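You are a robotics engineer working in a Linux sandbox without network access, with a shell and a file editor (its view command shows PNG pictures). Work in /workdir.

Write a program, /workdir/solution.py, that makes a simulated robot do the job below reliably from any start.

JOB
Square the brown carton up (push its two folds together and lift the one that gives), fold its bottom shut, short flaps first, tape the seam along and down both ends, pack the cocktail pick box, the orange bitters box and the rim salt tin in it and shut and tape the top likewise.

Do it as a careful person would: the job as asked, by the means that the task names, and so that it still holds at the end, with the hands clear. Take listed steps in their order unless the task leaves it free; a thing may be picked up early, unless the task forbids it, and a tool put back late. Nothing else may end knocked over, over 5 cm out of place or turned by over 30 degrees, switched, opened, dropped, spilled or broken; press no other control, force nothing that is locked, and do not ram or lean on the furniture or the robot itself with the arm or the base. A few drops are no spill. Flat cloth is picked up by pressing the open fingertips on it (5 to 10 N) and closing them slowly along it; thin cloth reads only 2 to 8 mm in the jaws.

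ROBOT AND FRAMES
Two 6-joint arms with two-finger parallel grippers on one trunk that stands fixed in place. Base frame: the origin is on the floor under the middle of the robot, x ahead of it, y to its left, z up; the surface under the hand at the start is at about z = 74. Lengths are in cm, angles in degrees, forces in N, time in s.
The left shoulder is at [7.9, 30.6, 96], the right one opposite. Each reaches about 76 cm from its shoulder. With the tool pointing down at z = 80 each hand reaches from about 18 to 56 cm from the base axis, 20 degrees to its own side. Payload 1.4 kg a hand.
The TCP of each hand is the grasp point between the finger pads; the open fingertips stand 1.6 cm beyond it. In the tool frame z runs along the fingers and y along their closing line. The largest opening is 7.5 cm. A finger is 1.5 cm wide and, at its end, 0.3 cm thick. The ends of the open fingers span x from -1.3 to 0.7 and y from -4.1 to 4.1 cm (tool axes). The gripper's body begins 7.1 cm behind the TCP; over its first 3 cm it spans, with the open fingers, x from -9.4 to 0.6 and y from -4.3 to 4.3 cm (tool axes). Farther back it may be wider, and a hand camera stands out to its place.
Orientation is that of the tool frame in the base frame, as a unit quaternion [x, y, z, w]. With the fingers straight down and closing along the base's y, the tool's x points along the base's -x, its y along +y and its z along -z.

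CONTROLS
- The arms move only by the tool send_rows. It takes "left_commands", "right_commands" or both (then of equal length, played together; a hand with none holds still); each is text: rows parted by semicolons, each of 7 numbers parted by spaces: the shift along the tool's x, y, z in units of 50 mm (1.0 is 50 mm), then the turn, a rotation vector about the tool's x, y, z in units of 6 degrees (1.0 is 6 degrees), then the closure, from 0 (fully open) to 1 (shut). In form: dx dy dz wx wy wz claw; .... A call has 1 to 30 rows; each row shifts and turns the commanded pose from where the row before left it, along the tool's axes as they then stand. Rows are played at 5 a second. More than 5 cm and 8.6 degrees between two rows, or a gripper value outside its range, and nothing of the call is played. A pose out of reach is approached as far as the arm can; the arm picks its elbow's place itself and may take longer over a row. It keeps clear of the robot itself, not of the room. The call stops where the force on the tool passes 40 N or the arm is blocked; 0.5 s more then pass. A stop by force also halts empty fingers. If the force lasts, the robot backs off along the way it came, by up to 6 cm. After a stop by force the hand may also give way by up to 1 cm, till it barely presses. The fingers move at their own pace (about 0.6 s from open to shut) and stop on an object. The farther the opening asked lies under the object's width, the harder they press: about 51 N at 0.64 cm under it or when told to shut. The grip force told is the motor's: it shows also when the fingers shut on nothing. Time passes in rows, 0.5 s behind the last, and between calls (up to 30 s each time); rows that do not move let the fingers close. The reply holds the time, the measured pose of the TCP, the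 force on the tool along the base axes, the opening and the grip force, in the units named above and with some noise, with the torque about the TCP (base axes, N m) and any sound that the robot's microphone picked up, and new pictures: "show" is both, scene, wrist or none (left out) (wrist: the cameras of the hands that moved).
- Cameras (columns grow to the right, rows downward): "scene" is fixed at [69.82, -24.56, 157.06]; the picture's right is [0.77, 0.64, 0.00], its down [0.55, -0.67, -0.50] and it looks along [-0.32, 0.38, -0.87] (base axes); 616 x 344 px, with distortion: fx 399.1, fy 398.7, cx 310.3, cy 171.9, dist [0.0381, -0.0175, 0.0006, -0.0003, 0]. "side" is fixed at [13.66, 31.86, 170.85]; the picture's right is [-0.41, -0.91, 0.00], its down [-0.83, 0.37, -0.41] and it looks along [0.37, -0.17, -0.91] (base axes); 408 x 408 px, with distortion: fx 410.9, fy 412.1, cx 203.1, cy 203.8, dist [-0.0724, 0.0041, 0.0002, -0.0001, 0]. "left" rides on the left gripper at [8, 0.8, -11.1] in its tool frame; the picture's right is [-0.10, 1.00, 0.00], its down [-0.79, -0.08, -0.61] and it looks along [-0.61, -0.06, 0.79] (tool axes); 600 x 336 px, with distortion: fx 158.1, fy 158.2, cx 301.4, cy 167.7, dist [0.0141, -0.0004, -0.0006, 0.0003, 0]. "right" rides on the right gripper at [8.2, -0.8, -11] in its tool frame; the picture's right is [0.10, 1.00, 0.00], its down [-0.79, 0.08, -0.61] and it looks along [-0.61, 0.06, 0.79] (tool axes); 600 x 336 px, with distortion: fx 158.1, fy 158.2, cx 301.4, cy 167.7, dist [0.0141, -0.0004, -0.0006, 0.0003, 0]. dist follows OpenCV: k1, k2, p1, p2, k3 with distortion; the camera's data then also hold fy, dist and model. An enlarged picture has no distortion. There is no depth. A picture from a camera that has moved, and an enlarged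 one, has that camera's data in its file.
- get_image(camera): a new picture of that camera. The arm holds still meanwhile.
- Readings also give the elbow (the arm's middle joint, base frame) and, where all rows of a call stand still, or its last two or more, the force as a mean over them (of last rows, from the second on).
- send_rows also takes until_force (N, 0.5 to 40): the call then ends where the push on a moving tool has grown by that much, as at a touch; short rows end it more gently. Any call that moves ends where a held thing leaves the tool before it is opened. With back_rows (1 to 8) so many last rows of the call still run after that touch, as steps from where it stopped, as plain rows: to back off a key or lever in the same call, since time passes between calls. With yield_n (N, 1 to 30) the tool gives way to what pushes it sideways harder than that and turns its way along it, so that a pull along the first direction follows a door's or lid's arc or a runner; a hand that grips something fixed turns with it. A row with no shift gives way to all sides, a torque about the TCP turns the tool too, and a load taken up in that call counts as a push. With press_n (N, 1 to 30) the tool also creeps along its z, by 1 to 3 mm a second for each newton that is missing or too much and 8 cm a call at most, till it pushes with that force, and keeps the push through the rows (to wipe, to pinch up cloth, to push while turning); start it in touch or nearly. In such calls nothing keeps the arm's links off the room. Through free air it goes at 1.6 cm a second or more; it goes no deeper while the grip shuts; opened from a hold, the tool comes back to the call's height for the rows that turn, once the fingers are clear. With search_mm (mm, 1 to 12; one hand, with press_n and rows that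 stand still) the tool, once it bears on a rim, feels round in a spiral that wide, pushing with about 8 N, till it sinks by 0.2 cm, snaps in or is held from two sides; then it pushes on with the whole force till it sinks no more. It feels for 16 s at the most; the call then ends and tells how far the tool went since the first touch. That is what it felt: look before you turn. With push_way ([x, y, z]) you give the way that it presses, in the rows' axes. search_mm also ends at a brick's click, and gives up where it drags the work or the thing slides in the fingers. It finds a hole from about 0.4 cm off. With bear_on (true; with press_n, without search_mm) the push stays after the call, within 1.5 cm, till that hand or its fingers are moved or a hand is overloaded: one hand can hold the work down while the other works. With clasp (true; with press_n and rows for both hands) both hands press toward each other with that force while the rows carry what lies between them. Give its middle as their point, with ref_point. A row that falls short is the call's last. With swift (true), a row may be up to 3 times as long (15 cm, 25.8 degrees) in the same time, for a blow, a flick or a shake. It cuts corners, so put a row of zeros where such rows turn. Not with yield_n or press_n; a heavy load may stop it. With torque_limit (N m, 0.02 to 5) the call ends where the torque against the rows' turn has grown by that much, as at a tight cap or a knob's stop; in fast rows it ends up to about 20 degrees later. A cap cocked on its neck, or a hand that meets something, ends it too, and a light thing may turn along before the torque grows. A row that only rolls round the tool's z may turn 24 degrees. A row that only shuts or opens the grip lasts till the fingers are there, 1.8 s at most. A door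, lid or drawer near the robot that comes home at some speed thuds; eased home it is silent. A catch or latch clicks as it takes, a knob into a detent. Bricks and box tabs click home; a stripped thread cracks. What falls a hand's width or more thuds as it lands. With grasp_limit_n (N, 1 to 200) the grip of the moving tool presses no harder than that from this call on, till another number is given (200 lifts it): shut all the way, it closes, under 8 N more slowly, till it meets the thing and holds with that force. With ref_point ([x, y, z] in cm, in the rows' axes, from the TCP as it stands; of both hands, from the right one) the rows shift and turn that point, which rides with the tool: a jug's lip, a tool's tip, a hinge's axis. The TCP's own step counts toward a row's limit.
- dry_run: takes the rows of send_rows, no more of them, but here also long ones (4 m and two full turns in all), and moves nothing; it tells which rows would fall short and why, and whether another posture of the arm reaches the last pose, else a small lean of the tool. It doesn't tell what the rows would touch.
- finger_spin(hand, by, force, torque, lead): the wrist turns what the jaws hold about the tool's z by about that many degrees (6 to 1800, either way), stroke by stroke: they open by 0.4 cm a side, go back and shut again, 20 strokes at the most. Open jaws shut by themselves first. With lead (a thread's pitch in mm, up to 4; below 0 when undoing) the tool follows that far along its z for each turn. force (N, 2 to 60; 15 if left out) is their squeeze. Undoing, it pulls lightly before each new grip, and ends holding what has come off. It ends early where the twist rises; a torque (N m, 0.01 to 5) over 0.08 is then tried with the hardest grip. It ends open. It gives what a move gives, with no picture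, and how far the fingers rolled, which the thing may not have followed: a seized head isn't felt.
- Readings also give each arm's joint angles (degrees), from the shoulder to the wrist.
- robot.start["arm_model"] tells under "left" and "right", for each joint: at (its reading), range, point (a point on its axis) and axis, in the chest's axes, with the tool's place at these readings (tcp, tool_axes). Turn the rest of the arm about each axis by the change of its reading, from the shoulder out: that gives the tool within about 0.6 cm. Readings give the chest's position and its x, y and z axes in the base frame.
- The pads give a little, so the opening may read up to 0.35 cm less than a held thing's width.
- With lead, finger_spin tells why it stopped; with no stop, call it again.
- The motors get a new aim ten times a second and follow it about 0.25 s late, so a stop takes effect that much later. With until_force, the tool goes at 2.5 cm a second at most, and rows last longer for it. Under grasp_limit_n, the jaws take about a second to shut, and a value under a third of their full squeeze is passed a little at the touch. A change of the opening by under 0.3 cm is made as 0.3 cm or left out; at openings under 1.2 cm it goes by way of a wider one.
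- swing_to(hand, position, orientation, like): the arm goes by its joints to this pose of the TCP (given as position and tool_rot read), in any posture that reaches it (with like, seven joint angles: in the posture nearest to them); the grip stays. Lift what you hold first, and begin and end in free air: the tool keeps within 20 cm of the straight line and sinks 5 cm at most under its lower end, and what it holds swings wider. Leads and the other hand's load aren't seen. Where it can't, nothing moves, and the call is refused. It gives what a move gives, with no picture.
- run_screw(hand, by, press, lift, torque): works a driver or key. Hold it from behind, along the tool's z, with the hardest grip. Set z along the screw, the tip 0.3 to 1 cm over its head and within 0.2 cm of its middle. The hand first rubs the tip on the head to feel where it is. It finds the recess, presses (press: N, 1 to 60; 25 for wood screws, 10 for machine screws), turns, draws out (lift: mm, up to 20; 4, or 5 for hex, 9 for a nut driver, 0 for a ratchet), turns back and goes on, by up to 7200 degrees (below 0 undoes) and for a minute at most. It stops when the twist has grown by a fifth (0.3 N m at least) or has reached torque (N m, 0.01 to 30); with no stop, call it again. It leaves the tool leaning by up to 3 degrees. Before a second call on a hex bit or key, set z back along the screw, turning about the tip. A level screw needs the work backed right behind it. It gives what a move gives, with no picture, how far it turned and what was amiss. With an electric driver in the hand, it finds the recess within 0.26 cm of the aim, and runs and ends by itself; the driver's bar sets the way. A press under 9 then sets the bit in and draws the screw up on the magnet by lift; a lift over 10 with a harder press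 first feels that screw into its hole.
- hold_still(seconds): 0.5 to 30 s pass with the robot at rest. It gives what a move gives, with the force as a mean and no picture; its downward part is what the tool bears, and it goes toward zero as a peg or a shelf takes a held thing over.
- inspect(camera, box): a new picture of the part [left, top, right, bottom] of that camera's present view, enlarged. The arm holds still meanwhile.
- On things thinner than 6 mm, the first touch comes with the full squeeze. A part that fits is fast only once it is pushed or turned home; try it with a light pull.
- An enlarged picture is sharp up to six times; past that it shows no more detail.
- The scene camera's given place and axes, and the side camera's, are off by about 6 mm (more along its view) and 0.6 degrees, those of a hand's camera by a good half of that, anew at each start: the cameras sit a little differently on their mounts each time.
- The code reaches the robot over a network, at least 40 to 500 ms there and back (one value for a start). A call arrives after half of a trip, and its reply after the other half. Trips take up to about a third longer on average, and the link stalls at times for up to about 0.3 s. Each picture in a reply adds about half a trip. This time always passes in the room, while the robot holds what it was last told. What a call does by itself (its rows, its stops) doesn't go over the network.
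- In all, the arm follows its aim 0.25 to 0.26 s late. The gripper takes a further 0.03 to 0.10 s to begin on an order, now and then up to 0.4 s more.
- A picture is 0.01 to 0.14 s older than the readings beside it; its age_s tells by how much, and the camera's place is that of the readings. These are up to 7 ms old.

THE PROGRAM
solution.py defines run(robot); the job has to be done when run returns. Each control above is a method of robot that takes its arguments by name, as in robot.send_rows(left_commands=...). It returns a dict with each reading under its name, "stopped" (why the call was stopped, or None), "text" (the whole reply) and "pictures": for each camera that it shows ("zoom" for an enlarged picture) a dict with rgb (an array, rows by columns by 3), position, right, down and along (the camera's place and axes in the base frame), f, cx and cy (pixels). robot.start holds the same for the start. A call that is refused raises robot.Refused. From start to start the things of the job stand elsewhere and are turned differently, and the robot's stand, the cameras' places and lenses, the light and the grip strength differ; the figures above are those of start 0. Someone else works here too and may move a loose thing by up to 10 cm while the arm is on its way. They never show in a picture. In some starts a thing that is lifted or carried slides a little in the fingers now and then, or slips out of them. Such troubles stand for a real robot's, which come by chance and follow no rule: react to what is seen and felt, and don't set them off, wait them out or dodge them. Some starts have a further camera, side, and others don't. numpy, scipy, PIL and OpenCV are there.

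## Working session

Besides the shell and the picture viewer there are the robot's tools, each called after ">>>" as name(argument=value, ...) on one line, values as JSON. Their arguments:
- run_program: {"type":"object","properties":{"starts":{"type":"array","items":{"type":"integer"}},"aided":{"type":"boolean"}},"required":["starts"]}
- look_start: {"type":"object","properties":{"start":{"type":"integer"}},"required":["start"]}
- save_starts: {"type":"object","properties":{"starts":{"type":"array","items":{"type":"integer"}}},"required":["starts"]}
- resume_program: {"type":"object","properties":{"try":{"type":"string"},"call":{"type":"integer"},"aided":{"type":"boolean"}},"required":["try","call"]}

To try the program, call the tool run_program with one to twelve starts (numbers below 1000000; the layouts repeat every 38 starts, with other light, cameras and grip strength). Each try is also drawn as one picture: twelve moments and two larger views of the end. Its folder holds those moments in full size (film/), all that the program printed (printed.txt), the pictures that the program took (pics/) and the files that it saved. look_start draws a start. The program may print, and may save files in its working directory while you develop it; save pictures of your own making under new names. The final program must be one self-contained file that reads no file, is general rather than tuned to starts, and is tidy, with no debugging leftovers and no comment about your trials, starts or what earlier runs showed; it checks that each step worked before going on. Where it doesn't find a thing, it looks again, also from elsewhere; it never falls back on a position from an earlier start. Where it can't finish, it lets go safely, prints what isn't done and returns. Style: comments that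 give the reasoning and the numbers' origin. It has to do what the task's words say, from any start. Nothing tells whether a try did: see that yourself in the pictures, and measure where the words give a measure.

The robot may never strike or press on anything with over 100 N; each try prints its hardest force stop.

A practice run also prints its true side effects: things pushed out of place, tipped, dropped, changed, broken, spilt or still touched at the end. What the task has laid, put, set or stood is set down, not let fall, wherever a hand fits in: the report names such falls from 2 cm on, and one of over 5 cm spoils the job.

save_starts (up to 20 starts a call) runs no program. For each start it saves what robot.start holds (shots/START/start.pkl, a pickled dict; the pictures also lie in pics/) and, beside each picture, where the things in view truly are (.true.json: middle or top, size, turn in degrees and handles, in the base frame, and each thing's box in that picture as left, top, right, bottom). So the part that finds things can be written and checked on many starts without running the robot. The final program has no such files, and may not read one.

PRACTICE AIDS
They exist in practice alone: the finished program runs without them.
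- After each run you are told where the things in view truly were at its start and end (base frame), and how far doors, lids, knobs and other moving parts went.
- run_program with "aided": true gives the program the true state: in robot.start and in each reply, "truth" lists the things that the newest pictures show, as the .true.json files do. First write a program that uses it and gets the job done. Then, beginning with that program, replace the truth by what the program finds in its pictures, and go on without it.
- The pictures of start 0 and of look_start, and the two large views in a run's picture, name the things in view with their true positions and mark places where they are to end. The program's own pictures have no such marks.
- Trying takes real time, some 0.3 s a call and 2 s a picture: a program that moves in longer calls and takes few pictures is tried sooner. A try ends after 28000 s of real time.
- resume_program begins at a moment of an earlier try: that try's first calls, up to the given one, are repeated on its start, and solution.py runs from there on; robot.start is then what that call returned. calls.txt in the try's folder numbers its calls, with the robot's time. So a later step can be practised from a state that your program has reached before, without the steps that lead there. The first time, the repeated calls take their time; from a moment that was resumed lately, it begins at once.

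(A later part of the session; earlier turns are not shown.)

```bash
cd /workdir && wc -l src/*.py && ls dev
```

```text
  124 src/a_geometry.py
  124 src/b_arms.py
  149 src/c_things.py
  224 src/d_seeing.py
   70 src/e_paths.py
  101 src/f_rig.py
  189 src/g_bench.py
  212 src/h_survey.py
  169 src/i_carton.py
  106 src/j_square.py
   79 src/k_fold.py
  155 src/l_handle.py
   84 src/m_tape.py
 1786 total
B
C
F
L
b0.pkl
b12.pkl
b13.pkl
b16.pkl
b17.pkl
b21.pkl
b22.pkl
b28.pkl
b3.pkl
b35.pkl
b7.pkl
b9.pkl
build.py
cal0.py
cal1.py
cal2.py
cal3.py
cal4.py
chk.py
col.py
common.py
e1.py
e10.py
e11.py
e12.py
e13.py
e14.py
e14h.txt
e15.py
e16.py
e2.py
e3.py
e4.py
e5.py
e6.py
e7.py
e8.py
e9.py
ed.py
f0.txt
hook.py
kin.py
lay.py
lib.py
ov.py
pics.py
rob.py
s1.py
s2.py
src_old
t0.py
t1.py
t10.py
t11.py
t12.py
t13.py
t14.py
t15.py
t16.py
t17.py
t18.py
t19.py
t2.py
t3.py
t4.py
t5.py
t6.py
t7.py
t8.py
t9.py
x1.py
y1.py
y2.py
z1.py
z2.py
z3.py
```

```bash
cd /workdir && cat src/a_geometry.py src/b_arms.py src/c_things.py
```

```text
import functools
import itertools

import cv2
import numpy as np
from scipy.spatial.transform import Rotation

# ---------------------------------------------------------------- geometry
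# Poses are 4 x 4 matrices (or stacks of them), in cm and degrees.

EX, EY, EZ = np.eye(3)
TABLE = 74.0
LEFT, RIGHT = HANDS = ("left", "right")
OTHER = {LEFT: RIGHT, RIGHT: LEFT}


def first(items):
    return items[0]


def vec(*a):
    return np.array(a, float)


def norm(v):
    return np.sqrt((np.asarray(v) ** 2).sum(-1))


def unit(v):
    return np.asarray(v) / (norm(v)[..., None] + 1e-12)


def dot(a, b):
    return (a * b).sum(-1)


def sin(d):
    return np.sin(np.radians(d))


def cos(d):
    return np.cos(np.radians(d))


def angle(y, x):
    return np.degrees(np.arctan2(y, x))


def wrap(d):
    return (d + 180) % 360 - 180


def pose(p=(0, 0, 0), r=np.eye(3)):
    t = np.zeros(np.broadcast_shapes(np.shape(p)[:-1], np.shape(r)[:-2]) + (4, 4))
    t[..., :3, :3], t[..., :3, 3], t[..., 3, 3] = r, p, 1
    return t


def shift(x, y, z):
    return pose(np.stack(np.broadcast_arrays(x, y, z), -1))


def spin(axis, degrees):
    i, j = (axis + 1) % 3, (axis + 2) % 3
    t = np.zeros(np.shape(degrees) + (4, 4))
    t[..., axis, axis] = t[..., 3, 3] = 1
    t[..., i, i] = t[..., j, j] = cos(degrees)
    t[..., j, i] = sin(degrees)
    t[..., i, j] = -t[..., j, i]
    return t


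def rx(degrees):
    return spin(0, degrees)


def ry(degrees):
    return spin(1, degrees)


def rz(degrees):
    return spin(2, degrees)


def nudge(x):
    """The pose for a shift and a rotation vector."""
    return pose(x[:3], cv2.Rodrigues(np.radians(x[3:6]))[0])


def inv(t):
    r = np.swapaxes(t[..., :3, :3], -1, -2)
    return pose(-(r @ t[..., :3, 3:])[..., 0], r)


def at(t, p):
    """Point(s) p of frame(s) t."""
    p = np.asarray(p, float)
    if p.ndim == 1:
        return t[..., :3, :3] @ p + t[..., :3, 3]
    return p @ np.swapaxes(t[..., :3, :3], -1, -2) + t[..., None, :3, 3]


def place(t):
    return t[..., :3, 3]


def heading(t, axis=0):
    return angle(t[..., 1, axis], t[..., 0, axis])


def rotvec(t):
    return Rotation.from_matrix(t[..., :3, :3]).as_rotvec(degrees=True)


def between(a, b, count):
    """count evenly spaced poses after a, the last of them b."""
    s = np.linspace(0, 1, count + 1)[1:, None]
    r = Rotation.from_rotvec(rotvec(inv(a) @ b) * s, degrees=True).as_matrix()
    return pose(place(a) + s * (place(b) - place(a)), a[:3, :3] @ r)


def choices(*ranges):
    """Every combination of the ranges' values, as one array per range."""
    return [g.ravel() for g in np.meshgrid(*[np.array(r, float) for r in ranges], indexing="ij")]


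# ---------------------------------------------------------------- the arms
# Link lengths and ranges are those of robot.start["arm_model"]. The joints are: azimuth,
# shoulder, elbow, wrist pitch, wrist swing and roll. A posture q holds their true angles.

MOUNT = {LEFT: vec(6, 30, 96), RIGHT: vec(6, -30, 96)}
LOW = vec(-148, -88, 25, -88, -88, -118)
HIGH = vec(148, 118, 175, 88, 88, 118)
LINKS = [(shift(0, 0, 0), 2, 1), (shift(2, 0, 0), 1, 1), (shift(0, 0, 26.4), 1, 1),
         (shift(-6, 0, 24.5), 1, 1), (shift(0, 0, 7.4), 0, -1), (shift(0, 0, 0), 2, 1)]
TOOL = shift(4.4, 0, 16.63)
TIP, WIDE = vec(0, 0, 1.6), 7.5
WEIGHTS = [(1, (0, 0, 13), 12.7), (2, (-6, 0, 12), 9.8), (3, (-3, 0, 5), 7.8), (5, (0, 0, 6), 8.8)]
SOFTNESS = np.degrees(1 / vec(260, 260, 260, 12, 12, 10))  # degrees that a motor gives per N m

# What the motors' readings leave out, as usual value and spread: the joints' zeros, their
# flex per N m, the arm's seat on the trunk and the camera's on the hand.
FAULTS, FAULT_SPREADS = np.array(
    [(0, 1), (0, 1), (0, 1), (0, 3), (0, 2), (0, 5)]
    + [(.03, .001), (.035, .03), (.02, .03), (.45, .25), (.9, .3), (.5, .001)]
    + [(0, .6), (0, .4), (-.35, .3), (0, .5), (-1.2, .5), (0, .001)]
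    + [(0, .3)] * 3 + [(0, .35)] * 3).T


class Arm:
    """The kinematics of one arm with its faults; without them, as the robot believes it to be."""

    def __init__(self, hand, faults=0 * FAULTS):
        self.hand, self.faults = hand, faults
        self.zeros, self.flex, seat, camera = np.split(faults, (6, 12, 18))
        self.base, self.camera_seat = pose(MOUNT[hand]) @ nudge(seat), nudge(camera)

    def links(self, q):
        """The frames of the six links and the tool."""
        t, frames = self.base, []
        for i, (step, axis, sign) in enumerate(LINKS):
            t = t @ step @ spin(axis, sign * q[..., i])
            frames.append(t)
        return frames + [t @ TOOL]

    def tool(self, q):
        return self.links(q)[-1]

    def joints(self, t):
        """Closed-form inverse of tool. Beyond reach, the elbow leaves its range."""
        t = inv(self.base) @ t
        x, z, wrist = t[..., :3, 0], t[..., :3, 2], at(t, -place(TOOL))
        azimuth = angle(wrist[..., 1], wrist[..., 0])
        out = np.stack([cos(azimuth), sin(azimuth), 0 * azimuth], -1)
        pitch = wrap(angle(dot(z, out), z[..., 2]) - 130) + 130
        swing = np.degrees(np.arcsin(np.clip(dot(z, np.cross(EZ, out)), -1, 1)))
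        unrolled = cos(pitch)[..., None] * out - sin(pitch)[..., None] * EZ
        roll = angle(dot(np.cross(unrolled, x), z), dot(unrolled, x))
        r, h = dot(wrist, out) - 2 - 7.4 * sin(pitch), wrist[..., 2] - 7.4 * cos(pitch)
        upper, fore = 26.4, np.hypot(6, 24.5)
        c = (r * r + h * h - upper ** 2 - fore ** 2) / (2 * upper * fore)
        bend = np.degrees(np.arccos(np.clip(c, -1, 1)))
        shoulder = angle(r, h) - angle(fore * sin(bend), upper + fore * cos(bend))
        elbow = bend + angle(6, 24.5)
        return np.stack([azimuth, shoulder, elbow - 200 * np.maximum(c - 1, 0),
                         pitch - shoulder - elbow, swing, roll], -1)

    def leeway(self, q):
        """Degrees to the nearest end of a joint's range."""
        return np.minimum(q - self.zeros - LOW, HIGH + self.zeros - q).min(-1)

    def torques(self, q, loads):
        """The joints' torques for exerting these (link, point on it, force) loads."""
        frames, torque = self.links(q), 0 * q
        axes = np.stack([sign * f[..., :3, axis] for f, (_, axis, sign) in zip(frames, LINKS)], -2)
        pivots = np.stack([place(f) for f in frames[:6]], -2)
        for link, point, force in loads:
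            lever = at(frames[link], point)[..., None, :] - pivots
            torque = torque + dot(axes, np.cross(lever, force[..., None, :])) / 100 * (np.arange(6) <= link)
        return torque

    def misreading(self, q):
        """True angles less read ones, for an empty hand."""
        weights = [(link, point, weight * EZ) for link, point, weight in WEIGHTS]
        return self.zeros - self.flex * self.torques(q, weights)


def beads(a, b, count):
    return list(np.linspace(a, b, count))


# The arm as balls (x, y, z, radius) in the frames of its links, measured from pictures.
ARM_BALLS = [np.array(balls) for balls in (
    [(0, 0, -7, 3.8), (1, 0, -1, 4.8)],
    beads((0, 0, 6, 3.4), (0, 0, 21, 3.4), 5) + [(0, 0, 26.4, 4.8)],
    [(-4.5, 0, 3, 4.6)] + beads((-6, 0, 8, 3.3), (-6, 0, 20, 3.3), 4) + [(-6, 0, 24.5, 4.5)],
    [(-3.5, 0, 3.5, 3.6), (-6.8, 0, 7.4, 3.7)])]
# In the tool's frame: the wrist, the gripper's body with its camera, and one finger from its
# tip to its heel, with y counted from its inner face.
WRIST = [(-4.4, 0, -16.6, 3.6), (-4.4, 0, -12.6, 3.6)]
PALM = ([(x, y, -8.4, 1.9) for x in (-7.8, -4.4, -1) for y in (-2.9, 0, 2.9)]
        + beads((1.5, 0, -11.5, 1), (5.5, 0, -11.5, 1), 3) + [(8.6, 0, -11.8, 1.9)])
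FINGER = np.array([(0, .15, 1.2, .45), (-.3, .3, .2, .6), (-.3, .5, -1.2, .85), (-1.7, .5, -1, .8),
                   (-.5, .9, -3, 1.1), (-3.4, 1, -2.6, 1.2), (-.9, 1.4, -5.3, 1.5),
                   (-4.4, 1.4, -4.6, 1.6), (-6.4, 1.2, -3.9, 1.3), (-8.4, 1.2, -4.5, 1.3)])
PARTS = ARM_BALLS + [WRIST, PALM, FINGER, FINGER * (1, -1, 1, 1)]
PART_OF = np.repeat(range(len(PARTS)), [len(part) for part in PARTS])
RADII, HAND = np.concatenate(PARTS)[:, 3], np.concatenate(PARTS[4:])
NOTHING = np.zeros((0, 4))


def hand_balls(width):
    side = (1. * (PART_OF == 6) - (PART_OF == 7))[PART_OF >= 4]
    return HAND[:, :3] + np.multiply.outer(width, side)[..., None] / 2 * EY


class Body:
    """An arm with its jaws at some width and, as balls in the tool's frame, what it carries."""

    def __init__(self, arm, width=0., cargo=NOTHING):
        self.arm, self.hand, self.cargo = arm, hand_balls(width), cargo[:, :3]
        self.radii = np.concatenate([RADII, cargo[:, 3]])
        self.part = np.concatenate([PART_OF, np.full(len(cargo), 8)])

    def balls(self, q):
        frames = self.arm.links(q)
        return np.concatenate([at(frame, balls[:, :3]) for frame, balls in zip(frames, ARM_BALLS)]
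                              + [at(frames[6], self.hand), at(frames[6], self.cargo)], -2)


# ---------------------------------------------------------------- the things
# A model is a list of (shape, pose). Colours are chromaticities as View computes them.

CARD, TAPE, RED = (.11, .13), (.23, .21), (.48, .02)
ORANGE, BLUE, GREEN, PAINT = (.3, .21), (-.07, -.17), (-.18, .09), (-.03, -.11)


class Shape:
    """A box, or with round_=True an upright cylinder, given by its half sizes."""

    def __init__(self, half, colour=None, round_=False):
        self.half, self.colour, self.round = vec(*half), colour, round_
        if colour is None:
            return
        if round_:
            a = np.arange(0, 360, 15)
            ring = np.stack([cos(a), sin(a), 0 * a], 1) * self.half
        else:
            ring = np.array([(1, 1, 0), (-1, 1, 0), (-1, -1, 0), (1, -1, 0)]) * self.half
        ahead, up = np.roll(ring, -1, 0), EZ * self.half
        sides = unit(np.cross(ahead - ring, EZ))
        samples = []
        for i, (a, b, side) in enumerate(zip(ring, ahead, sides)):
            for start, end, face in ((a + up, b + up, EZ), (a - up, b - up, -EZ),
                                     (a - up, a + up, sides[i - 1])):
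                count = round(norm(end - start) / .75)
                samples += [(start + (end - start) * (k + .5) / count, unit(end - start), side, face)
                            for k in range(count)]
        # Points along the edges, the edge's direction there, and the normals of its two faces.
        self.points, self.ways, self.face_a, self.face_b = np.array(samples).transpose(1, 0, 2)

    def distance(self, p):
        d = np.abs(p) - self.half
        if self.round:
            d = np.stack([norm(p[..., :2]) - self.half[0], d[..., 2]], -1)
        return norm(np.maximum(d, 0)) + np.minimum(d.max(-1), 0)

    def hit(self, eye, rays):
        """How far along each ray it is entered (inf if missed)."""
        with np.errstate(divide="ignore", invalid="ignore"):
            a, b = (-self.half - eye) / rays, (self.half - eye) / rays
            enter, leave = np.minimum(a, b), np.maximum(a, b)
            if self.round:
                square = dot(rays[:, :2], rays[:, :2])
                middle = -(rays[:, :2] @ eye[:2]) / square
                chord = np.sqrt(middle ** 2 - (eye[:2] @ eye[:2] - self.half[0] ** 2) / square)
                enter[:, 0], leave[:, 0] = middle - chord, middle + chord
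            enter, leave = enter.max(1), leave.min(1)
            return np.where((enter < leave) & (enter > 0), enter, np.inf)


def moved(t, model):
    return [(shape, t @ local) for shape, local in model]


def gaps(points, model, horizon=11):
    """How far each point is from the model; beyond the horizon that does not matter."""
    flat = points.reshape(-1, 3)
    nearest = np.full(len(flat), 99.)
    for shape, t in model:
        local = (flat - place(t)) @ t[:3, :3]
        within = np.abs(local) < shape.half + horizon
        close = np.flatnonzero(within[:, 0] & within[:, 1] & within[:, 2])
        nearest[close] = np.minimum(nearest[close], shape.distance(local[close]))
    return nearest.reshape(points.shape[:-1])


# The carton: 21 x 15 inside, card 0.35 thick. Its frame lies in its middle when it is square,
# x across, y along its length and z toward the end that is being shut. The four walls are
# numbered counter-clockwise from the one at -x, so that the even ones are the long ones.
THICK, FLAP = .35, 7.66
HINGE = (5.05, 4.66, 5.05, 4.66)
WALLS = [Shape((THICK / 2, w, h), CARD) for w, h in zip((10.5, 7.5) * 2, HINGE)]
FLAPS = [Shape((THICK / 2, w, FLAP / 2), CARD) for w in (10.25, 7.2) * 2]
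OPEN, SHUT = (0, 0, 0, 0), (90, 90, 90, 90)


def corners(opening):
    """The inner corners, when the fold between walls 0 and 3 has opened by that angle."""
    a, b, across = vec(-7.5, 10.5, 0), vec(-7.5, -10.5, 0), 15 * vec(sin(opening), -cos(opening), 0)
    return a, b, b + across, a + across


def wall_frame(i, opening=90):
    """In the middle of wall i, with x pointing into the carton."""
    ends = corners(opening)
    along = ends[(i + 1) % 4] - ends[i]
    return pose(ends[i] + along / 2) @ rz(angle(along[0], -along[1])) @ shift(-THICK / 2, 0, 0)


def flap_frame(i, fold, opening=90):
    """In the middle of upper flap i's hinge, with z toward its free edge."""
    return wall_frame(i, opening) @ shift(0, 0, HINGE[i]) @ ry(fold)


def carton_model(opening=90, upper=OPEN, lower=OPEN):
    """Four walls, four upper flaps, four lower flaps."""
    walls = [wall_frame(i, opening) for i in range(4)]
    model = list(zip(WALLS, walls))
    for sign, folds in ((1, upper), (-1, lower)):
        model += [(FLAPS[i], walls[i] @ pose(sign * HINGE[i] * EZ) @ ry(sign * folds[i]) @ pose(sign * FLAP / 2 * EZ))
                  for i in range(4)]
    return model


LYING = shift(0, 0, 7.5 + THICK) @ ry(-90)  # from the table under wall 0 to the carton's frame

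# The tape gun as it lies on its side: x toward its nose, y toward the side of its blade.
ROLLER, ROLLER_RADIUS, HANDLE_Y = vec(14.05, -5.2, 0), 1.2, -1.7
GUN = [(Shape((6, 1.05, 1.4), RED), shift(-9.3, HANDLE_Y, 0)),
       (Shape((3.7, 3.7, .05), RED, True), shift(3.3, .75, 2.45)),
       (Shape((5.5, 5.5, 2.6), round_=True), shift(3.3, .75, -.25)),
       (Shape((ROLLER_RADIUS, ROLLER_RADIUS, 2.7), round_=True), pose(ROLLER)),
       (Shape((4, 1.9, 2.7)), shift(9.7, -2.1, 0) @ rz(-35))]
CARTON, TAPE_GUN, GUN_BOARD, GIFT_BOARD, LEAFLET = "carton", "tape gun", "tape gun board", "gift board", "leaflet"
PICKS, BITTERS, SALT = GOODS = ("cocktail pick box", "orange bitters box", "rim salt tin")
BOARD = .9
MODELS = {
    TAPE_GUN: GUN,
    GUN_BOARD: [(Shape((17, 8, BOARD / 2), CARD), pose())],
    GIFT_BOARD: [(Shape((8, 14, BOARD / 2), CARD), pose())],
    LEAFLET: [(Shape((.5, 22, 14.1)), shift(9.65 + 4.4 * side, 0, 13.2) @ ry(-20 * side)) for side in (-1, 1)],
    PICKS: [(Shape((6, 2.25, 1.1), BLUE), pose())],
    BITTERS: [(Shape((5.5, 2, 2), ORANGE), pose())],
    SALT: [(Shape((2.7, 2.7, 1.85), round_=True), pose()), (Shape((2.72, 2.72, 1.35), GREEN, True), shift(0, 0, -.55)),
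           (Shape((2.35, 2.35, .05), GREEN, True), shift(0, 0, 1.85))],
}
BALLS = {
    TAPE_GUN: np.array([(3.3 + 3 * cos(a), .75 + 3 * sin(a), -.2, 2.9) for a in range(0, 360, 45)]
                       + beads((-14, HANDLE_Y, 0, 1.7), (-4, HANDLE_Y, 0, 1.7), 4) + [(9.5, -2, 0, 2.7), (13, -4.3, 0, 2.5)]),
    PICKS: np.array([(x, y, 0, 1.3) for x in np.linspace(-4.8, 4.8, 5) for y in (-1.1, 1.1)]),
    BITTERS: np.array(beads((-3.6, 0, 0, 2.2), (3.6, 0, 0, 2.2), 4)),
    SALT: np.array([(cos(a), sin(a), 0, 2) for a in range(0, 360, 90)]),
}
WIDTHS = {TAPE_GUN: 2.2, PICKS: 4.5, BITTERS: 4, SALT: 5.5}
RESTS = {TAPE_GUN: 2.9, PICKS: 1.1, BITTERS: 2, SALT: 1.9}  # height of a thing's middle over its base
TURNS = {TAPE_GUN: range(0, 360, 10), PICKS: range(0, 180, 12), BITTERS: range(0, 180, 12), SALT: [0]}
# The beam that carries the arms and the mast on it.
TRUNK = [(Shape((12, 43, 3)), shift(4, 0, 82.4)), (Shape((6, 6, 45), round_=True), shift(-4.5, 0, 130))]
TABLE_TOP = [(Shape((150, 150, 10)), shift(0, 0, TABLE - 10))]
CEILING = [(Shape((150, 150, 10)), shift(0, 0, 150))]  # lamps hang above 140 cm
FLAT, FLAT_MIDDLE = moved(LYING, carton_model(2)), vec(0, -7.5, 0)


def beyond(direction, distance):
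    """All that lies farther than the distance in that direction, as a part of a model."""
    return Shape((50, 200, 100)), rz(direction) @ shift(distance + 50, 0, 100)
```

```bash
cd /workdir && cat src/d_seeing.py src/e_paths.py src/f_rig.py
```

```text
# ---------------------------------------------------------------- seeing

class View:
    """A picture, the camera's pose as told and as found (eye), and how the robot stood."""

    def __init__(self, camera, picture, stance):
        self.camera, self.stance = camera, stance
        self.rgb = np.array(picture["rgb"], np.float32)
        # Where the red is burnt out, it is restored as for brown: as far over green as that is over blue.
        red, green, blue = self.rgb.transpose(2, 0, 1)
        red += np.clip((red - 240) / 10, 0, 1) * np.maximum(2 * green - blue - red, 0)
        soft = cv2.GaussianBlur(self.rgb, (0, 0), .8) + 6
        self.chroma = -1.5 * np.diff(soft) / soft.sum(-1, keepdims=True)
        axes = np.column_stack([picture[k] for k in ("right", "down", "along")])
        self.eye = self.told = pose(picture["position"], Rotation.from_matrix(axes).as_matrix())
        self.focus = vec(picture["f"], picture.get("fy", picture["f"]))
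        self.centre = vec(picture["cx"], picture["cy"]) - .5  # counted from the first pixel's middle
        self.lens = picture.get("dist", [0] * 5)
        self.balls = self.radii = None

    def settle(self, arms, seats):
        """Place the camera and the robot's balls by a calibration."""
        if self.camera in HANDS:
            self.eye = hand_eye(arms[self.camera], self.stance[self.camera][0], self.told)
        else:
            self.eye = self.told @ nudge(seats[self.camera])
        balls = np.concatenate([Body(arms[hand], width).balls(read + arms[hand].misreading(read))
                                for hand, (read, width) in self.stance.items()])
        radii = np.tile(RADII, 2)
        away = norm(balls - place(self.eye)) > radii + 2.5  # the rest is this very camera's housing
        self.balls, self.radii = balls[away], radii[away] + .3
        return self

    def project(self, points, eye=None):
        eye = self.eye if eye is None else eye
        local = (points - place(eye)) @ eye[:3, :3]
        depth = np.maximum(local[..., 2], .25 * norm(local[..., :2]) + 1e-6)  # behind: off the picture
        x, y = local[..., 0] / depth, local[..., 1] / depth
        k1, k2, p1, p2, k3 = self.lens
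        r = np.minimum(x * x + y * y, 1.3 * dot(self.centre, self.centre) / self.focus[0] ** 2)
        scale = 1 + r * (k1 + r * (k2 + r * k3)) + 2 * (p1 * y + p2 * x)
        return self.centre + self.focus * np.stack([x * scale + p2 * r, y * scale + p1 * r], -1)

    def read(self, image, pixels):
        """The image at a table of pixels."""
        return cv2.remap(image, pixels.astype(np.float32), None, cv2.INTER_LINEAR, borderMode=cv2.BORDER_REPLICATE)

    def shows(self, points, others=()):
        """Which of the points are in the picture, and behind neither the robot nor the others."""
        pixels, eye = self.project(points), place(self.eye)
        seen = ((pixels > 3) & (pixels < vec(*self.rgb.shape[1::-1]) - 4)).all(-1)
        rays, balls = points[seen] - eye, self.balls - eye
        along = (unit(rays) @ balls.T).astype(np.float32)
        hidden = ((along > np.sqrt(dot(balls, balls) - self.radii ** 2)) & (along < norm(rays)[:, None])).any(1)
        seen[seen] = ~hidden & (first_hit(eye, rays, TRUNK + list(others)) > 1)
        return seen


def hand_eye(arm, read, told):
    """Where a hand's camera truly is when the motors read so and it is told to be there."""
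    return arm.tool(read + arm.misreading(read)) @ inv(Arm(arm.hand).tool(read)) @ told @ arm.camera_seat


def first_hit(eye, rays, model):
    nearest = np.full(len(rays), np.inf)
    for shape, t in model:
        nearest = np.minimum(nearest, shape.hit((eye - place(t)) @ t[:3, :3], rays @ t[:3, :3]))
    return nearest


def likeness(chroma, colour):
    """1 at the colour, falling to 0 at 65 % of its distance from grey."""
    colour = np.asarray(colour)
    return np.clip(2 - norm(chroma - colour) / (.325 * norm(colour)), 0, 1)


class Outline:
    """Points on the edges at which a view should show a model against another colour."""

    def __init__(self, view, model, others=()):
        self.view, eye, rows = view, place(view.eye), []
        for i, (shape, t) in enumerate(model):
            if shape.colour is None:
                continue
            sight = unit((eye - place(t)) @ t[:3, :3] - shape.points)
            rim = dot(sight, shape.face_a) * dot(sight, shape.face_b) < 0
            local, out = shape.points[rim], unit(np.cross(sight, shape.ways)[rim])
            out *= np.sign(dot(out, (shape.face_a + shape.face_b)[rim]))[:, None]
            rows.append(np.column_stack([np.full(len(local), i), local, at(t, local), out @ t[:3, :3].T,
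                                         shape.ways[rim] @ t[:3, :3].T, np.tile(shape.colour, (len(local), 1))]))
        rows = np.concatenate(rows)
        points, out = rows[:, 4:7], rows[:, 7:10]
        solids = list(model) + list(others)
        keep = view.shows(points + .05 * out, solids)
        for colour in {shape.colour for shape, _ in model} - {None}:
            alike = [(shape, t) for shape, t in solids if shape.colour == colour]
            mine = keep & (rows[:, 13:] == colour).all(1)
            for step in (.2, .8):
                keep[mine] &= np.isinf(first_hit(eye, (points + step * out)[mine] - eye, alike))
        part, self.local, self.points, self.out, ways, self.colour = np.split(rows[keep], (1, 4, 7, 10, 13), 1)
        self.part = part[:, 0].astype(int)
        self.pixels = view.project(self.points)
        along = unit(view.project(self.points + .05 * ways) - self.pixels)
        self.normal = along[:, ::-1] * (1, -1)
        scale = dot(view.project(self.points + .05 * self.out) - self.pixels, self.normal) / .05
        self.normal *= np.sign(scale)[:, None]
        self.scale = np.abs(scale)  # pixels per cm
        self.found = np.zeros(len(self.part), bool)

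    def match(self, reach):
        """Move each pixel, by up to reach cm along its normal, to where the model's colour ends."""
        if not len(self.part):
            return self
        view, index = self.view, np.arange(len(self.part))
        blur = np.maximum(1.2, .1 * self.scale)[:, None] * self.normal
        steps = np.linspace(-1, 1, 41) * np.maximum(reach * self.scale, 1.5)[:, None]
        line = self.pixels[:, None] + steps[..., None] * self.normal[:, None]
        inside, outside = [norm(view.read(view.chroma, line + s * blur[:, None]) - self.colour[:, None])
                           / norm(self.colour)[:, None] for s in (-1.4, 1.4)]
        contrast = np.minimum(outside, 1) - np.maximum(inside, .15)
        best = (contrast * (1 - .35 * np.abs(np.linspace(-1, 1, 41)))).argmax(1)
        self.found = contrast[index, best] > .2
        # Chromaticity leans toward the brighter side, so the exact place is that of the raw colours' step.
        fine = np.linspace(-2.2, 2.2, 23)
        pixels = line[index, best]
        for _ in range(2):
            profile = view.read(view.rgb, pixels[:, None] + fine[:, None] * blur[:, None])
            tint = dot(np.diff(profile), self.colour[:, None])
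            rise = np.maximum(np.diff(tint, axis=1), 0) ** 2 + 1e-9
            pixels = pixels + blur * (rise @ (fine[1:] - .1) / rise.sum(1))[:, None]
        self.pixels = pixels
        return self

    def misses(self, model, eye=None):
        """How far, in cm, the model's edges lie from the pixels that were found."""
        t = np.array([t for _, t in model])[self.part]
        points = (t[:, :3, :3] @ self.local[..., None])[..., 0] + place(t)
        return (dot(self.view.project(points, eye) - self.pixels, self.normal) / self.scale)[self.found]


def solve(misses, x, spread, scale, noise=.15):
    """One robust Gauss-Newton step. x is expected near 0, within spread; misses beyond scale fade out."""
    e = misses(x)
    slopes = np.array([(misses(x + d) - e) / .01 for d in .01 * np.eye(len(x))]).T
    prior, step = np.diag((noise / np.asarray(spread, float)) ** 2), 0 * x
    for widen in (3, 2, 1.4, 1, 1, 1):
        weight = 1 / (1 + ((e + slopes @ step) / (scale * widen)) ** 2) ** 2
        step = -np.linalg.solve(slopes.T @ (slopes * weight[:, None]) + prior, slopes.T @ (weight * e) + prior @ x)
    return x + step


def fit(build, spread, views, others=(), reaches=(1.5, .8, .4, .3)):
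    """The parameters x for which the model build(x) matches the views.

    Also returns the share and the number of the outline's points that agree to 2 mm.
    """
    x = np.zeros(len(spread))
    for reach in reaches:
        outlines = [Outline(view, build(x), others).match(reach) for view in views]

        def misses(x):
            model = build(x)
            return np.concatenate([outline.misses(model) for outline in outlines])

        x = solve(misses, x, spread, reach / 2)
    agreed = int((np.abs(misses(x)) < .2).sum())
    return x, agreed / max(1, sum(len(outline.part) for outline in outlines)), agreed


def ground(middle, radius, height):
    """A square table of points, 1 cm apart, at one height."""
    steps = np.arange(-radius, radius + 1.)
    return np.stack(np.broadcast_arrays(middle[0] + steps[:, None], middle[1] + steps, height), -1)


def chart(views, points, colour, others=()):
    """How much of the colour the views show at the points, on average; a little where none sees."""
    total, count = .1, .3
    for view in views:
        seen = view.shows(points, others)
        total, count = total + seen * likeness(view.read(view.chroma, view.project(points)), colour), count + seen
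    return total / count


def guesses(model, views, middle, radius, turns, others=(), count=4):
    """Poses around the middle at which level slices through a model have its colours, and the rim has not."""
    size = int(max(norm(at(t, shape.points)[:, :2]).max() for shape, t in model if shape.colour)) + 4
    slices = {(shape.colour, round(at(t, shape.points)[:, 2].max())): at(t, shape.points)[:, 2].max()
              for shape, t in model if shape.colour}
    scores = 0
    for (colour, _), height in slices.items():
        found = chart(views, ground(middle, radius + size, middle[2] + height), colour, others)
        alike = [part for part in model if part[0].colour == colour]
        layer = []
        for turn in turns:
            distance = gaps(ground((0, 0), size, height), moved(rz(turn), alike))
            inside, rim = distance < .5, (distance > 1.2) & (distance < 3.2)
            stencil = inside / inside.sum() - rim / rim.sum()
            layer.append(cv2.filter2D(found, -1, stencil * np.sqrt(inside.sum()))[size:-size, size:-size])
        scores = scores + np.array(layer)
    poses = []
    for _ in range(count):
        k, i, j = np.unravel_index(scores.argmax(), scores.shape)
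        poses.append(pose(middle + vec(i - radius, j - radius, 0)) @ rz(turns[k]))
        scores[np.abs(wrap(np.array(turns) - turns[k])) < 25, max(i - 3, 0):i + 4, max(j - 3, 0):j + 4] = -np.inf
    return poses


def slid(t, x):
    """The pose t, shifted by x[:2] and turned by x[2] on the table."""
    return pose(place(t) + (x[0], x[1], 0), rz(x[2])[:3, :3] @ t[:3, :3])


def find(model, views, middle, radius, turns, others=()):
    """The best pose for a thing that lies somewhere around the middle, and the share of its outline that agrees."""
    results = []
    for guess in guesses(model, views, middle, radius, turns, others):
        x, share, count = fit(lambda x: moved(slid(guess, x), model), (2, 2, 10), views, others)
        results.append((count / (count / max(share, .01) + 15), slid(guess, x)))
        if results[-1][0] > .7:
            break
    return max(results, key=first)[::-1]


# ---------------------------------------------------------------- paths

class Trouble(Exception):
    """A step cannot be done or has not worked."""


def gap_between(a, radii_a, b, radii_b):
    square = dot(a, a)[..., :, None] + dot(b, b)[..., None, :] - 2 * a @ np.swapaxes(b, -1, -2)
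    return (np.sqrt(np.abs(square)) - radii_a[:, None] - radii_b).min((-1, -2))


def own_gap(body, balls):
    """The room between an arm's far end and the trunk, its own upper arm and its forearm."""
    def part(inner, outer):
        mine = (body.part >= inner) & (body.part <= outer)
        return balls[..., mine, :], body.radii[mine]

    far, radii = part(2, 8)
    return np.minimum.reduce([(gaps(far, TRUNK) - radii).min(-1) - .4, gap_between(*part(0, 1), *part(3, 8)) - 1.6,
                              gap_between(*part(2, 2), *part(5, 8)) + 1.5])


def stride(a, b, degrees=2.):
    return np.linspace(a, b, 2 + int(np.abs((b - a) * (1, 1, 1, .6, .6, .5)).max() / degrees))


def route(start, goal, room, wanted, random):
    """A list of postures from start to goal along which room(q) keeps up to what is wanted.

    Two random trees are grown toward each other, and the path is then shortened.
    """
    ends = np.array([start, goal])
    at_ends = np.minimum(room(ends), wanted) - .15

    def free(a, b):
        """The part of the straight way from a to b that is free. Near a tight end, less room will do."""
        q = stride(a, b)
        need = np.minimum(wanted, (at_ends + .08 * np.maximum(norm(q[:, None] - ends) - 4, 0)).min(1))
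        blocked = np.flatnonzero(room(q) < need)
        return (q[max(blocked[0] - 2, 0)], False) if len(blocked) else (b, True)

    def grow(tree, target):
        branch = min(tree, key=lambda branch: norm(branch[-1] - target))
        reached, arrived = free(branch[-1], target)
        if arrived or norm(reached - branch[-1]) > 3:
            tree.append(branch + [reached])
        return arrived

    trees = [[start]], [[goal]]
    for turn in range(500):
        mine, other = trees[::-1] if turn % 2 else trees
        if turn:
            near = mine[random.integers(len(mine))][-1]
            grow(mine, np.clip(near + random.normal(0, 25, 6) - (0, 10, 10, 0, 0, 0), LOW + 9, HIGH - 9))
        if grow(other, mine[-1][-1]):
            break
    else:
        return None
    path = trees[0][-1] + trees[1][-1][-2::-1]
    for _ in range(40 * (len(path) > 2)):
        if len(path) > 2:
            i, j = sorted(random.choice(len(path) - 1, 2, replace=False))
            a, b = [path[k] + random.random() * (path[k + 1] - path[k]) for k in (i, j)]
            if free(path[i], path[j + 1])[1]:
                path[i + 1:j + 1] = []
            elif free(a, b)[1]:
                path[i + 1:j + 1] = [a, b]
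    return path


# ---------------------------------------------------------------- the robot

class Blocked(Trouble):
    """A move was cut short."""


class Rig:
    """The robot, commanded by true postures and by the forces that its hands are to exert."""

    def __init__(self, robot):
        self.robot, self.reply, self.heard = robot, robot.start, ""
        self.arms = {hand: Arm(hand, FAULTS) for hand in HANDS}
        self.seats = {camera: np.zeros(6) for camera in ("scene", "side") if camera in robot.start["pictures"]}
        self.width = {hand: WIDE for hand in HANDS}
        self.command, self.aim, self.borne = {}, {}, {hand: [] for hand in HANDS}
        self.take_up()

    def read(self, hand):
        """The motors' angles."""
        turn = Rotation.from_quat(self.reply[hand + "_tool_rot"]).as_matrix()
        return Arm(hand).joints(pose(self.reply[hand + "_position"], turn))

    def posture(self, hand):
        return self.read(hand) + self.arms[hand].misreading(self.read(hand))

    def tool(self, hand):
        return self.arms[hand].tool(self.posture(hand))

    def opening(self, hand):
        return self.reply[hand + "_width"]

    def take_up(self, hands=HANDS):
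        """After a stop, the robot's commanded pose is where the hand is."""
        for hand in hands:
            self.command[hand], self.aim[hand] = self.read(hand), self.posture(hand)

    def recalibrate(self, faults, seats):
        self.arms, self.seats = {hand: Arm(hand, faults[hand]) for hand in HANDS}, seats
        self.aim = {hand: self.posture(hand) for hand in HANDS}

    def view(self, camera, reply=None):
        picture = (reply or self.robot.get_image(camera=camera))["pictures"][camera]
        stance = {hand: (self.read(hand), self.opening(hand)) for hand in HANDS}
        return View(camera, picture, stance).settle(self.arms, self.seats)

    def move(self, paths, speed=8., loads=None, widths=None, rest=1, **options):
        """Take the hands through their postures in step, at up to speed cm/s, then rest for some rows.

        loads gives a hand's (point on the tool, force) pairs, and widths its opening; forces and
        openings may differ from posture to posture. The soft joints are led by what they will give.
        """
        commands, openings, effort = {}, {}, 0
        for hand, q in paths.items():
            arm, q = self.arms[hand], np.array(q)
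            torques = arm.torques(q, [(6, *load) for load in (loads or {}).get(hand, []) + self.borne[hand]])
            motors = q - arm.misreading(q) + torques * (SOFTNESS + arm.flex)
            commands[hand] = np.vstack([self.command[hand], np.clip(motors, LOW + 1, HIGH - 1)])
            openings[hand] = np.append(self.width[hand], np.zeros(len(q)) + (widths or {}).get(hand, self.width[hand]))
            # A degree at the shoulder moves the hand by about 0.6 cm, one at the wrist by about 0.3 cm.
            swing = np.abs(np.diff(commands[hand], axis=0))
            travel = norm(np.diff(place(arm.tool(commands[hand])), axis=0))
            effort = np.maximum(effort, np.maximum(travel, norm(swing * (.6, .6, .45, .35, .35, .3))))
            self.aim[hand], self.width[hand] = q[-1], openings[hand][-1]
        counts = np.ceil(effort * 5 / speed + 1e-6).astype(int)
        times = np.concatenate([[0]] + [k + np.arange(1, n + 1) / n for k, n in enumerate(counts)] + [[len(counts)] * rest])
        rows = {}
        for hand, motors in commands.items():
            table = np.column_stack([np.interp(times, np.arange(len(motors)), c) for c in (*motors.T, openings[hand])])
            tools = Arm(hand).tool(table[:, :6])
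            steps = inv(tools[:-1]) @ tools[1:]
            rows[hand] = np.column_stack([place(steps) / 5, rotvec(steps) / 6, np.clip(1 - table[1:, 6] / WIDE, 0, 1)])
            self.command[hand] = motors[-1]
        self.play(rows, options)

    def play(self, rows, options):
        rows = halved(rows)
        for done in range(0, max(map(len, rows.values())), 30):
            text = {hand + "_commands": ";".join(" ".join(f"{v:.6f}" for v in row) for row in table[done:done + 30])
                    for hand, table in rows.items()}
            self.reply = self.robot.send_rows(**text, **options)
            self.heard += str(self.reply.get("heard", ""))
            reasons = [value for key, value in self.reply.items() if value and (key == "stopped" or "out of reach" in key)]
            if reasons:
                self.take_up(rows)
                raise Blocked(str(reasons[0]))


def halved(rows):
    """The rows, with each that is longer than the robot allows (5 cm, 8.6 degrees) cut in two."""
    long = np.any([(norm(table[:, :3]) > .98) | (norm(table[:, 3:6]) > 1.4) for table in rows.values()], 0)
    if not long.any():
        return rows
    result = {}
    for hand, table in rows.items():
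        table = np.repeat(np.where(long[:, None], table * ([.5] * 6 + [1]), table), 1 + long, 0)
        second = np.cumsum(1 + long)[long] - 1
        table[second, :3] = Rotation.from_rotvec(-6 * table[second, 3:6], degrees=True).apply(table[second, :3])
        result[hand] = table
    return halved(result)
```

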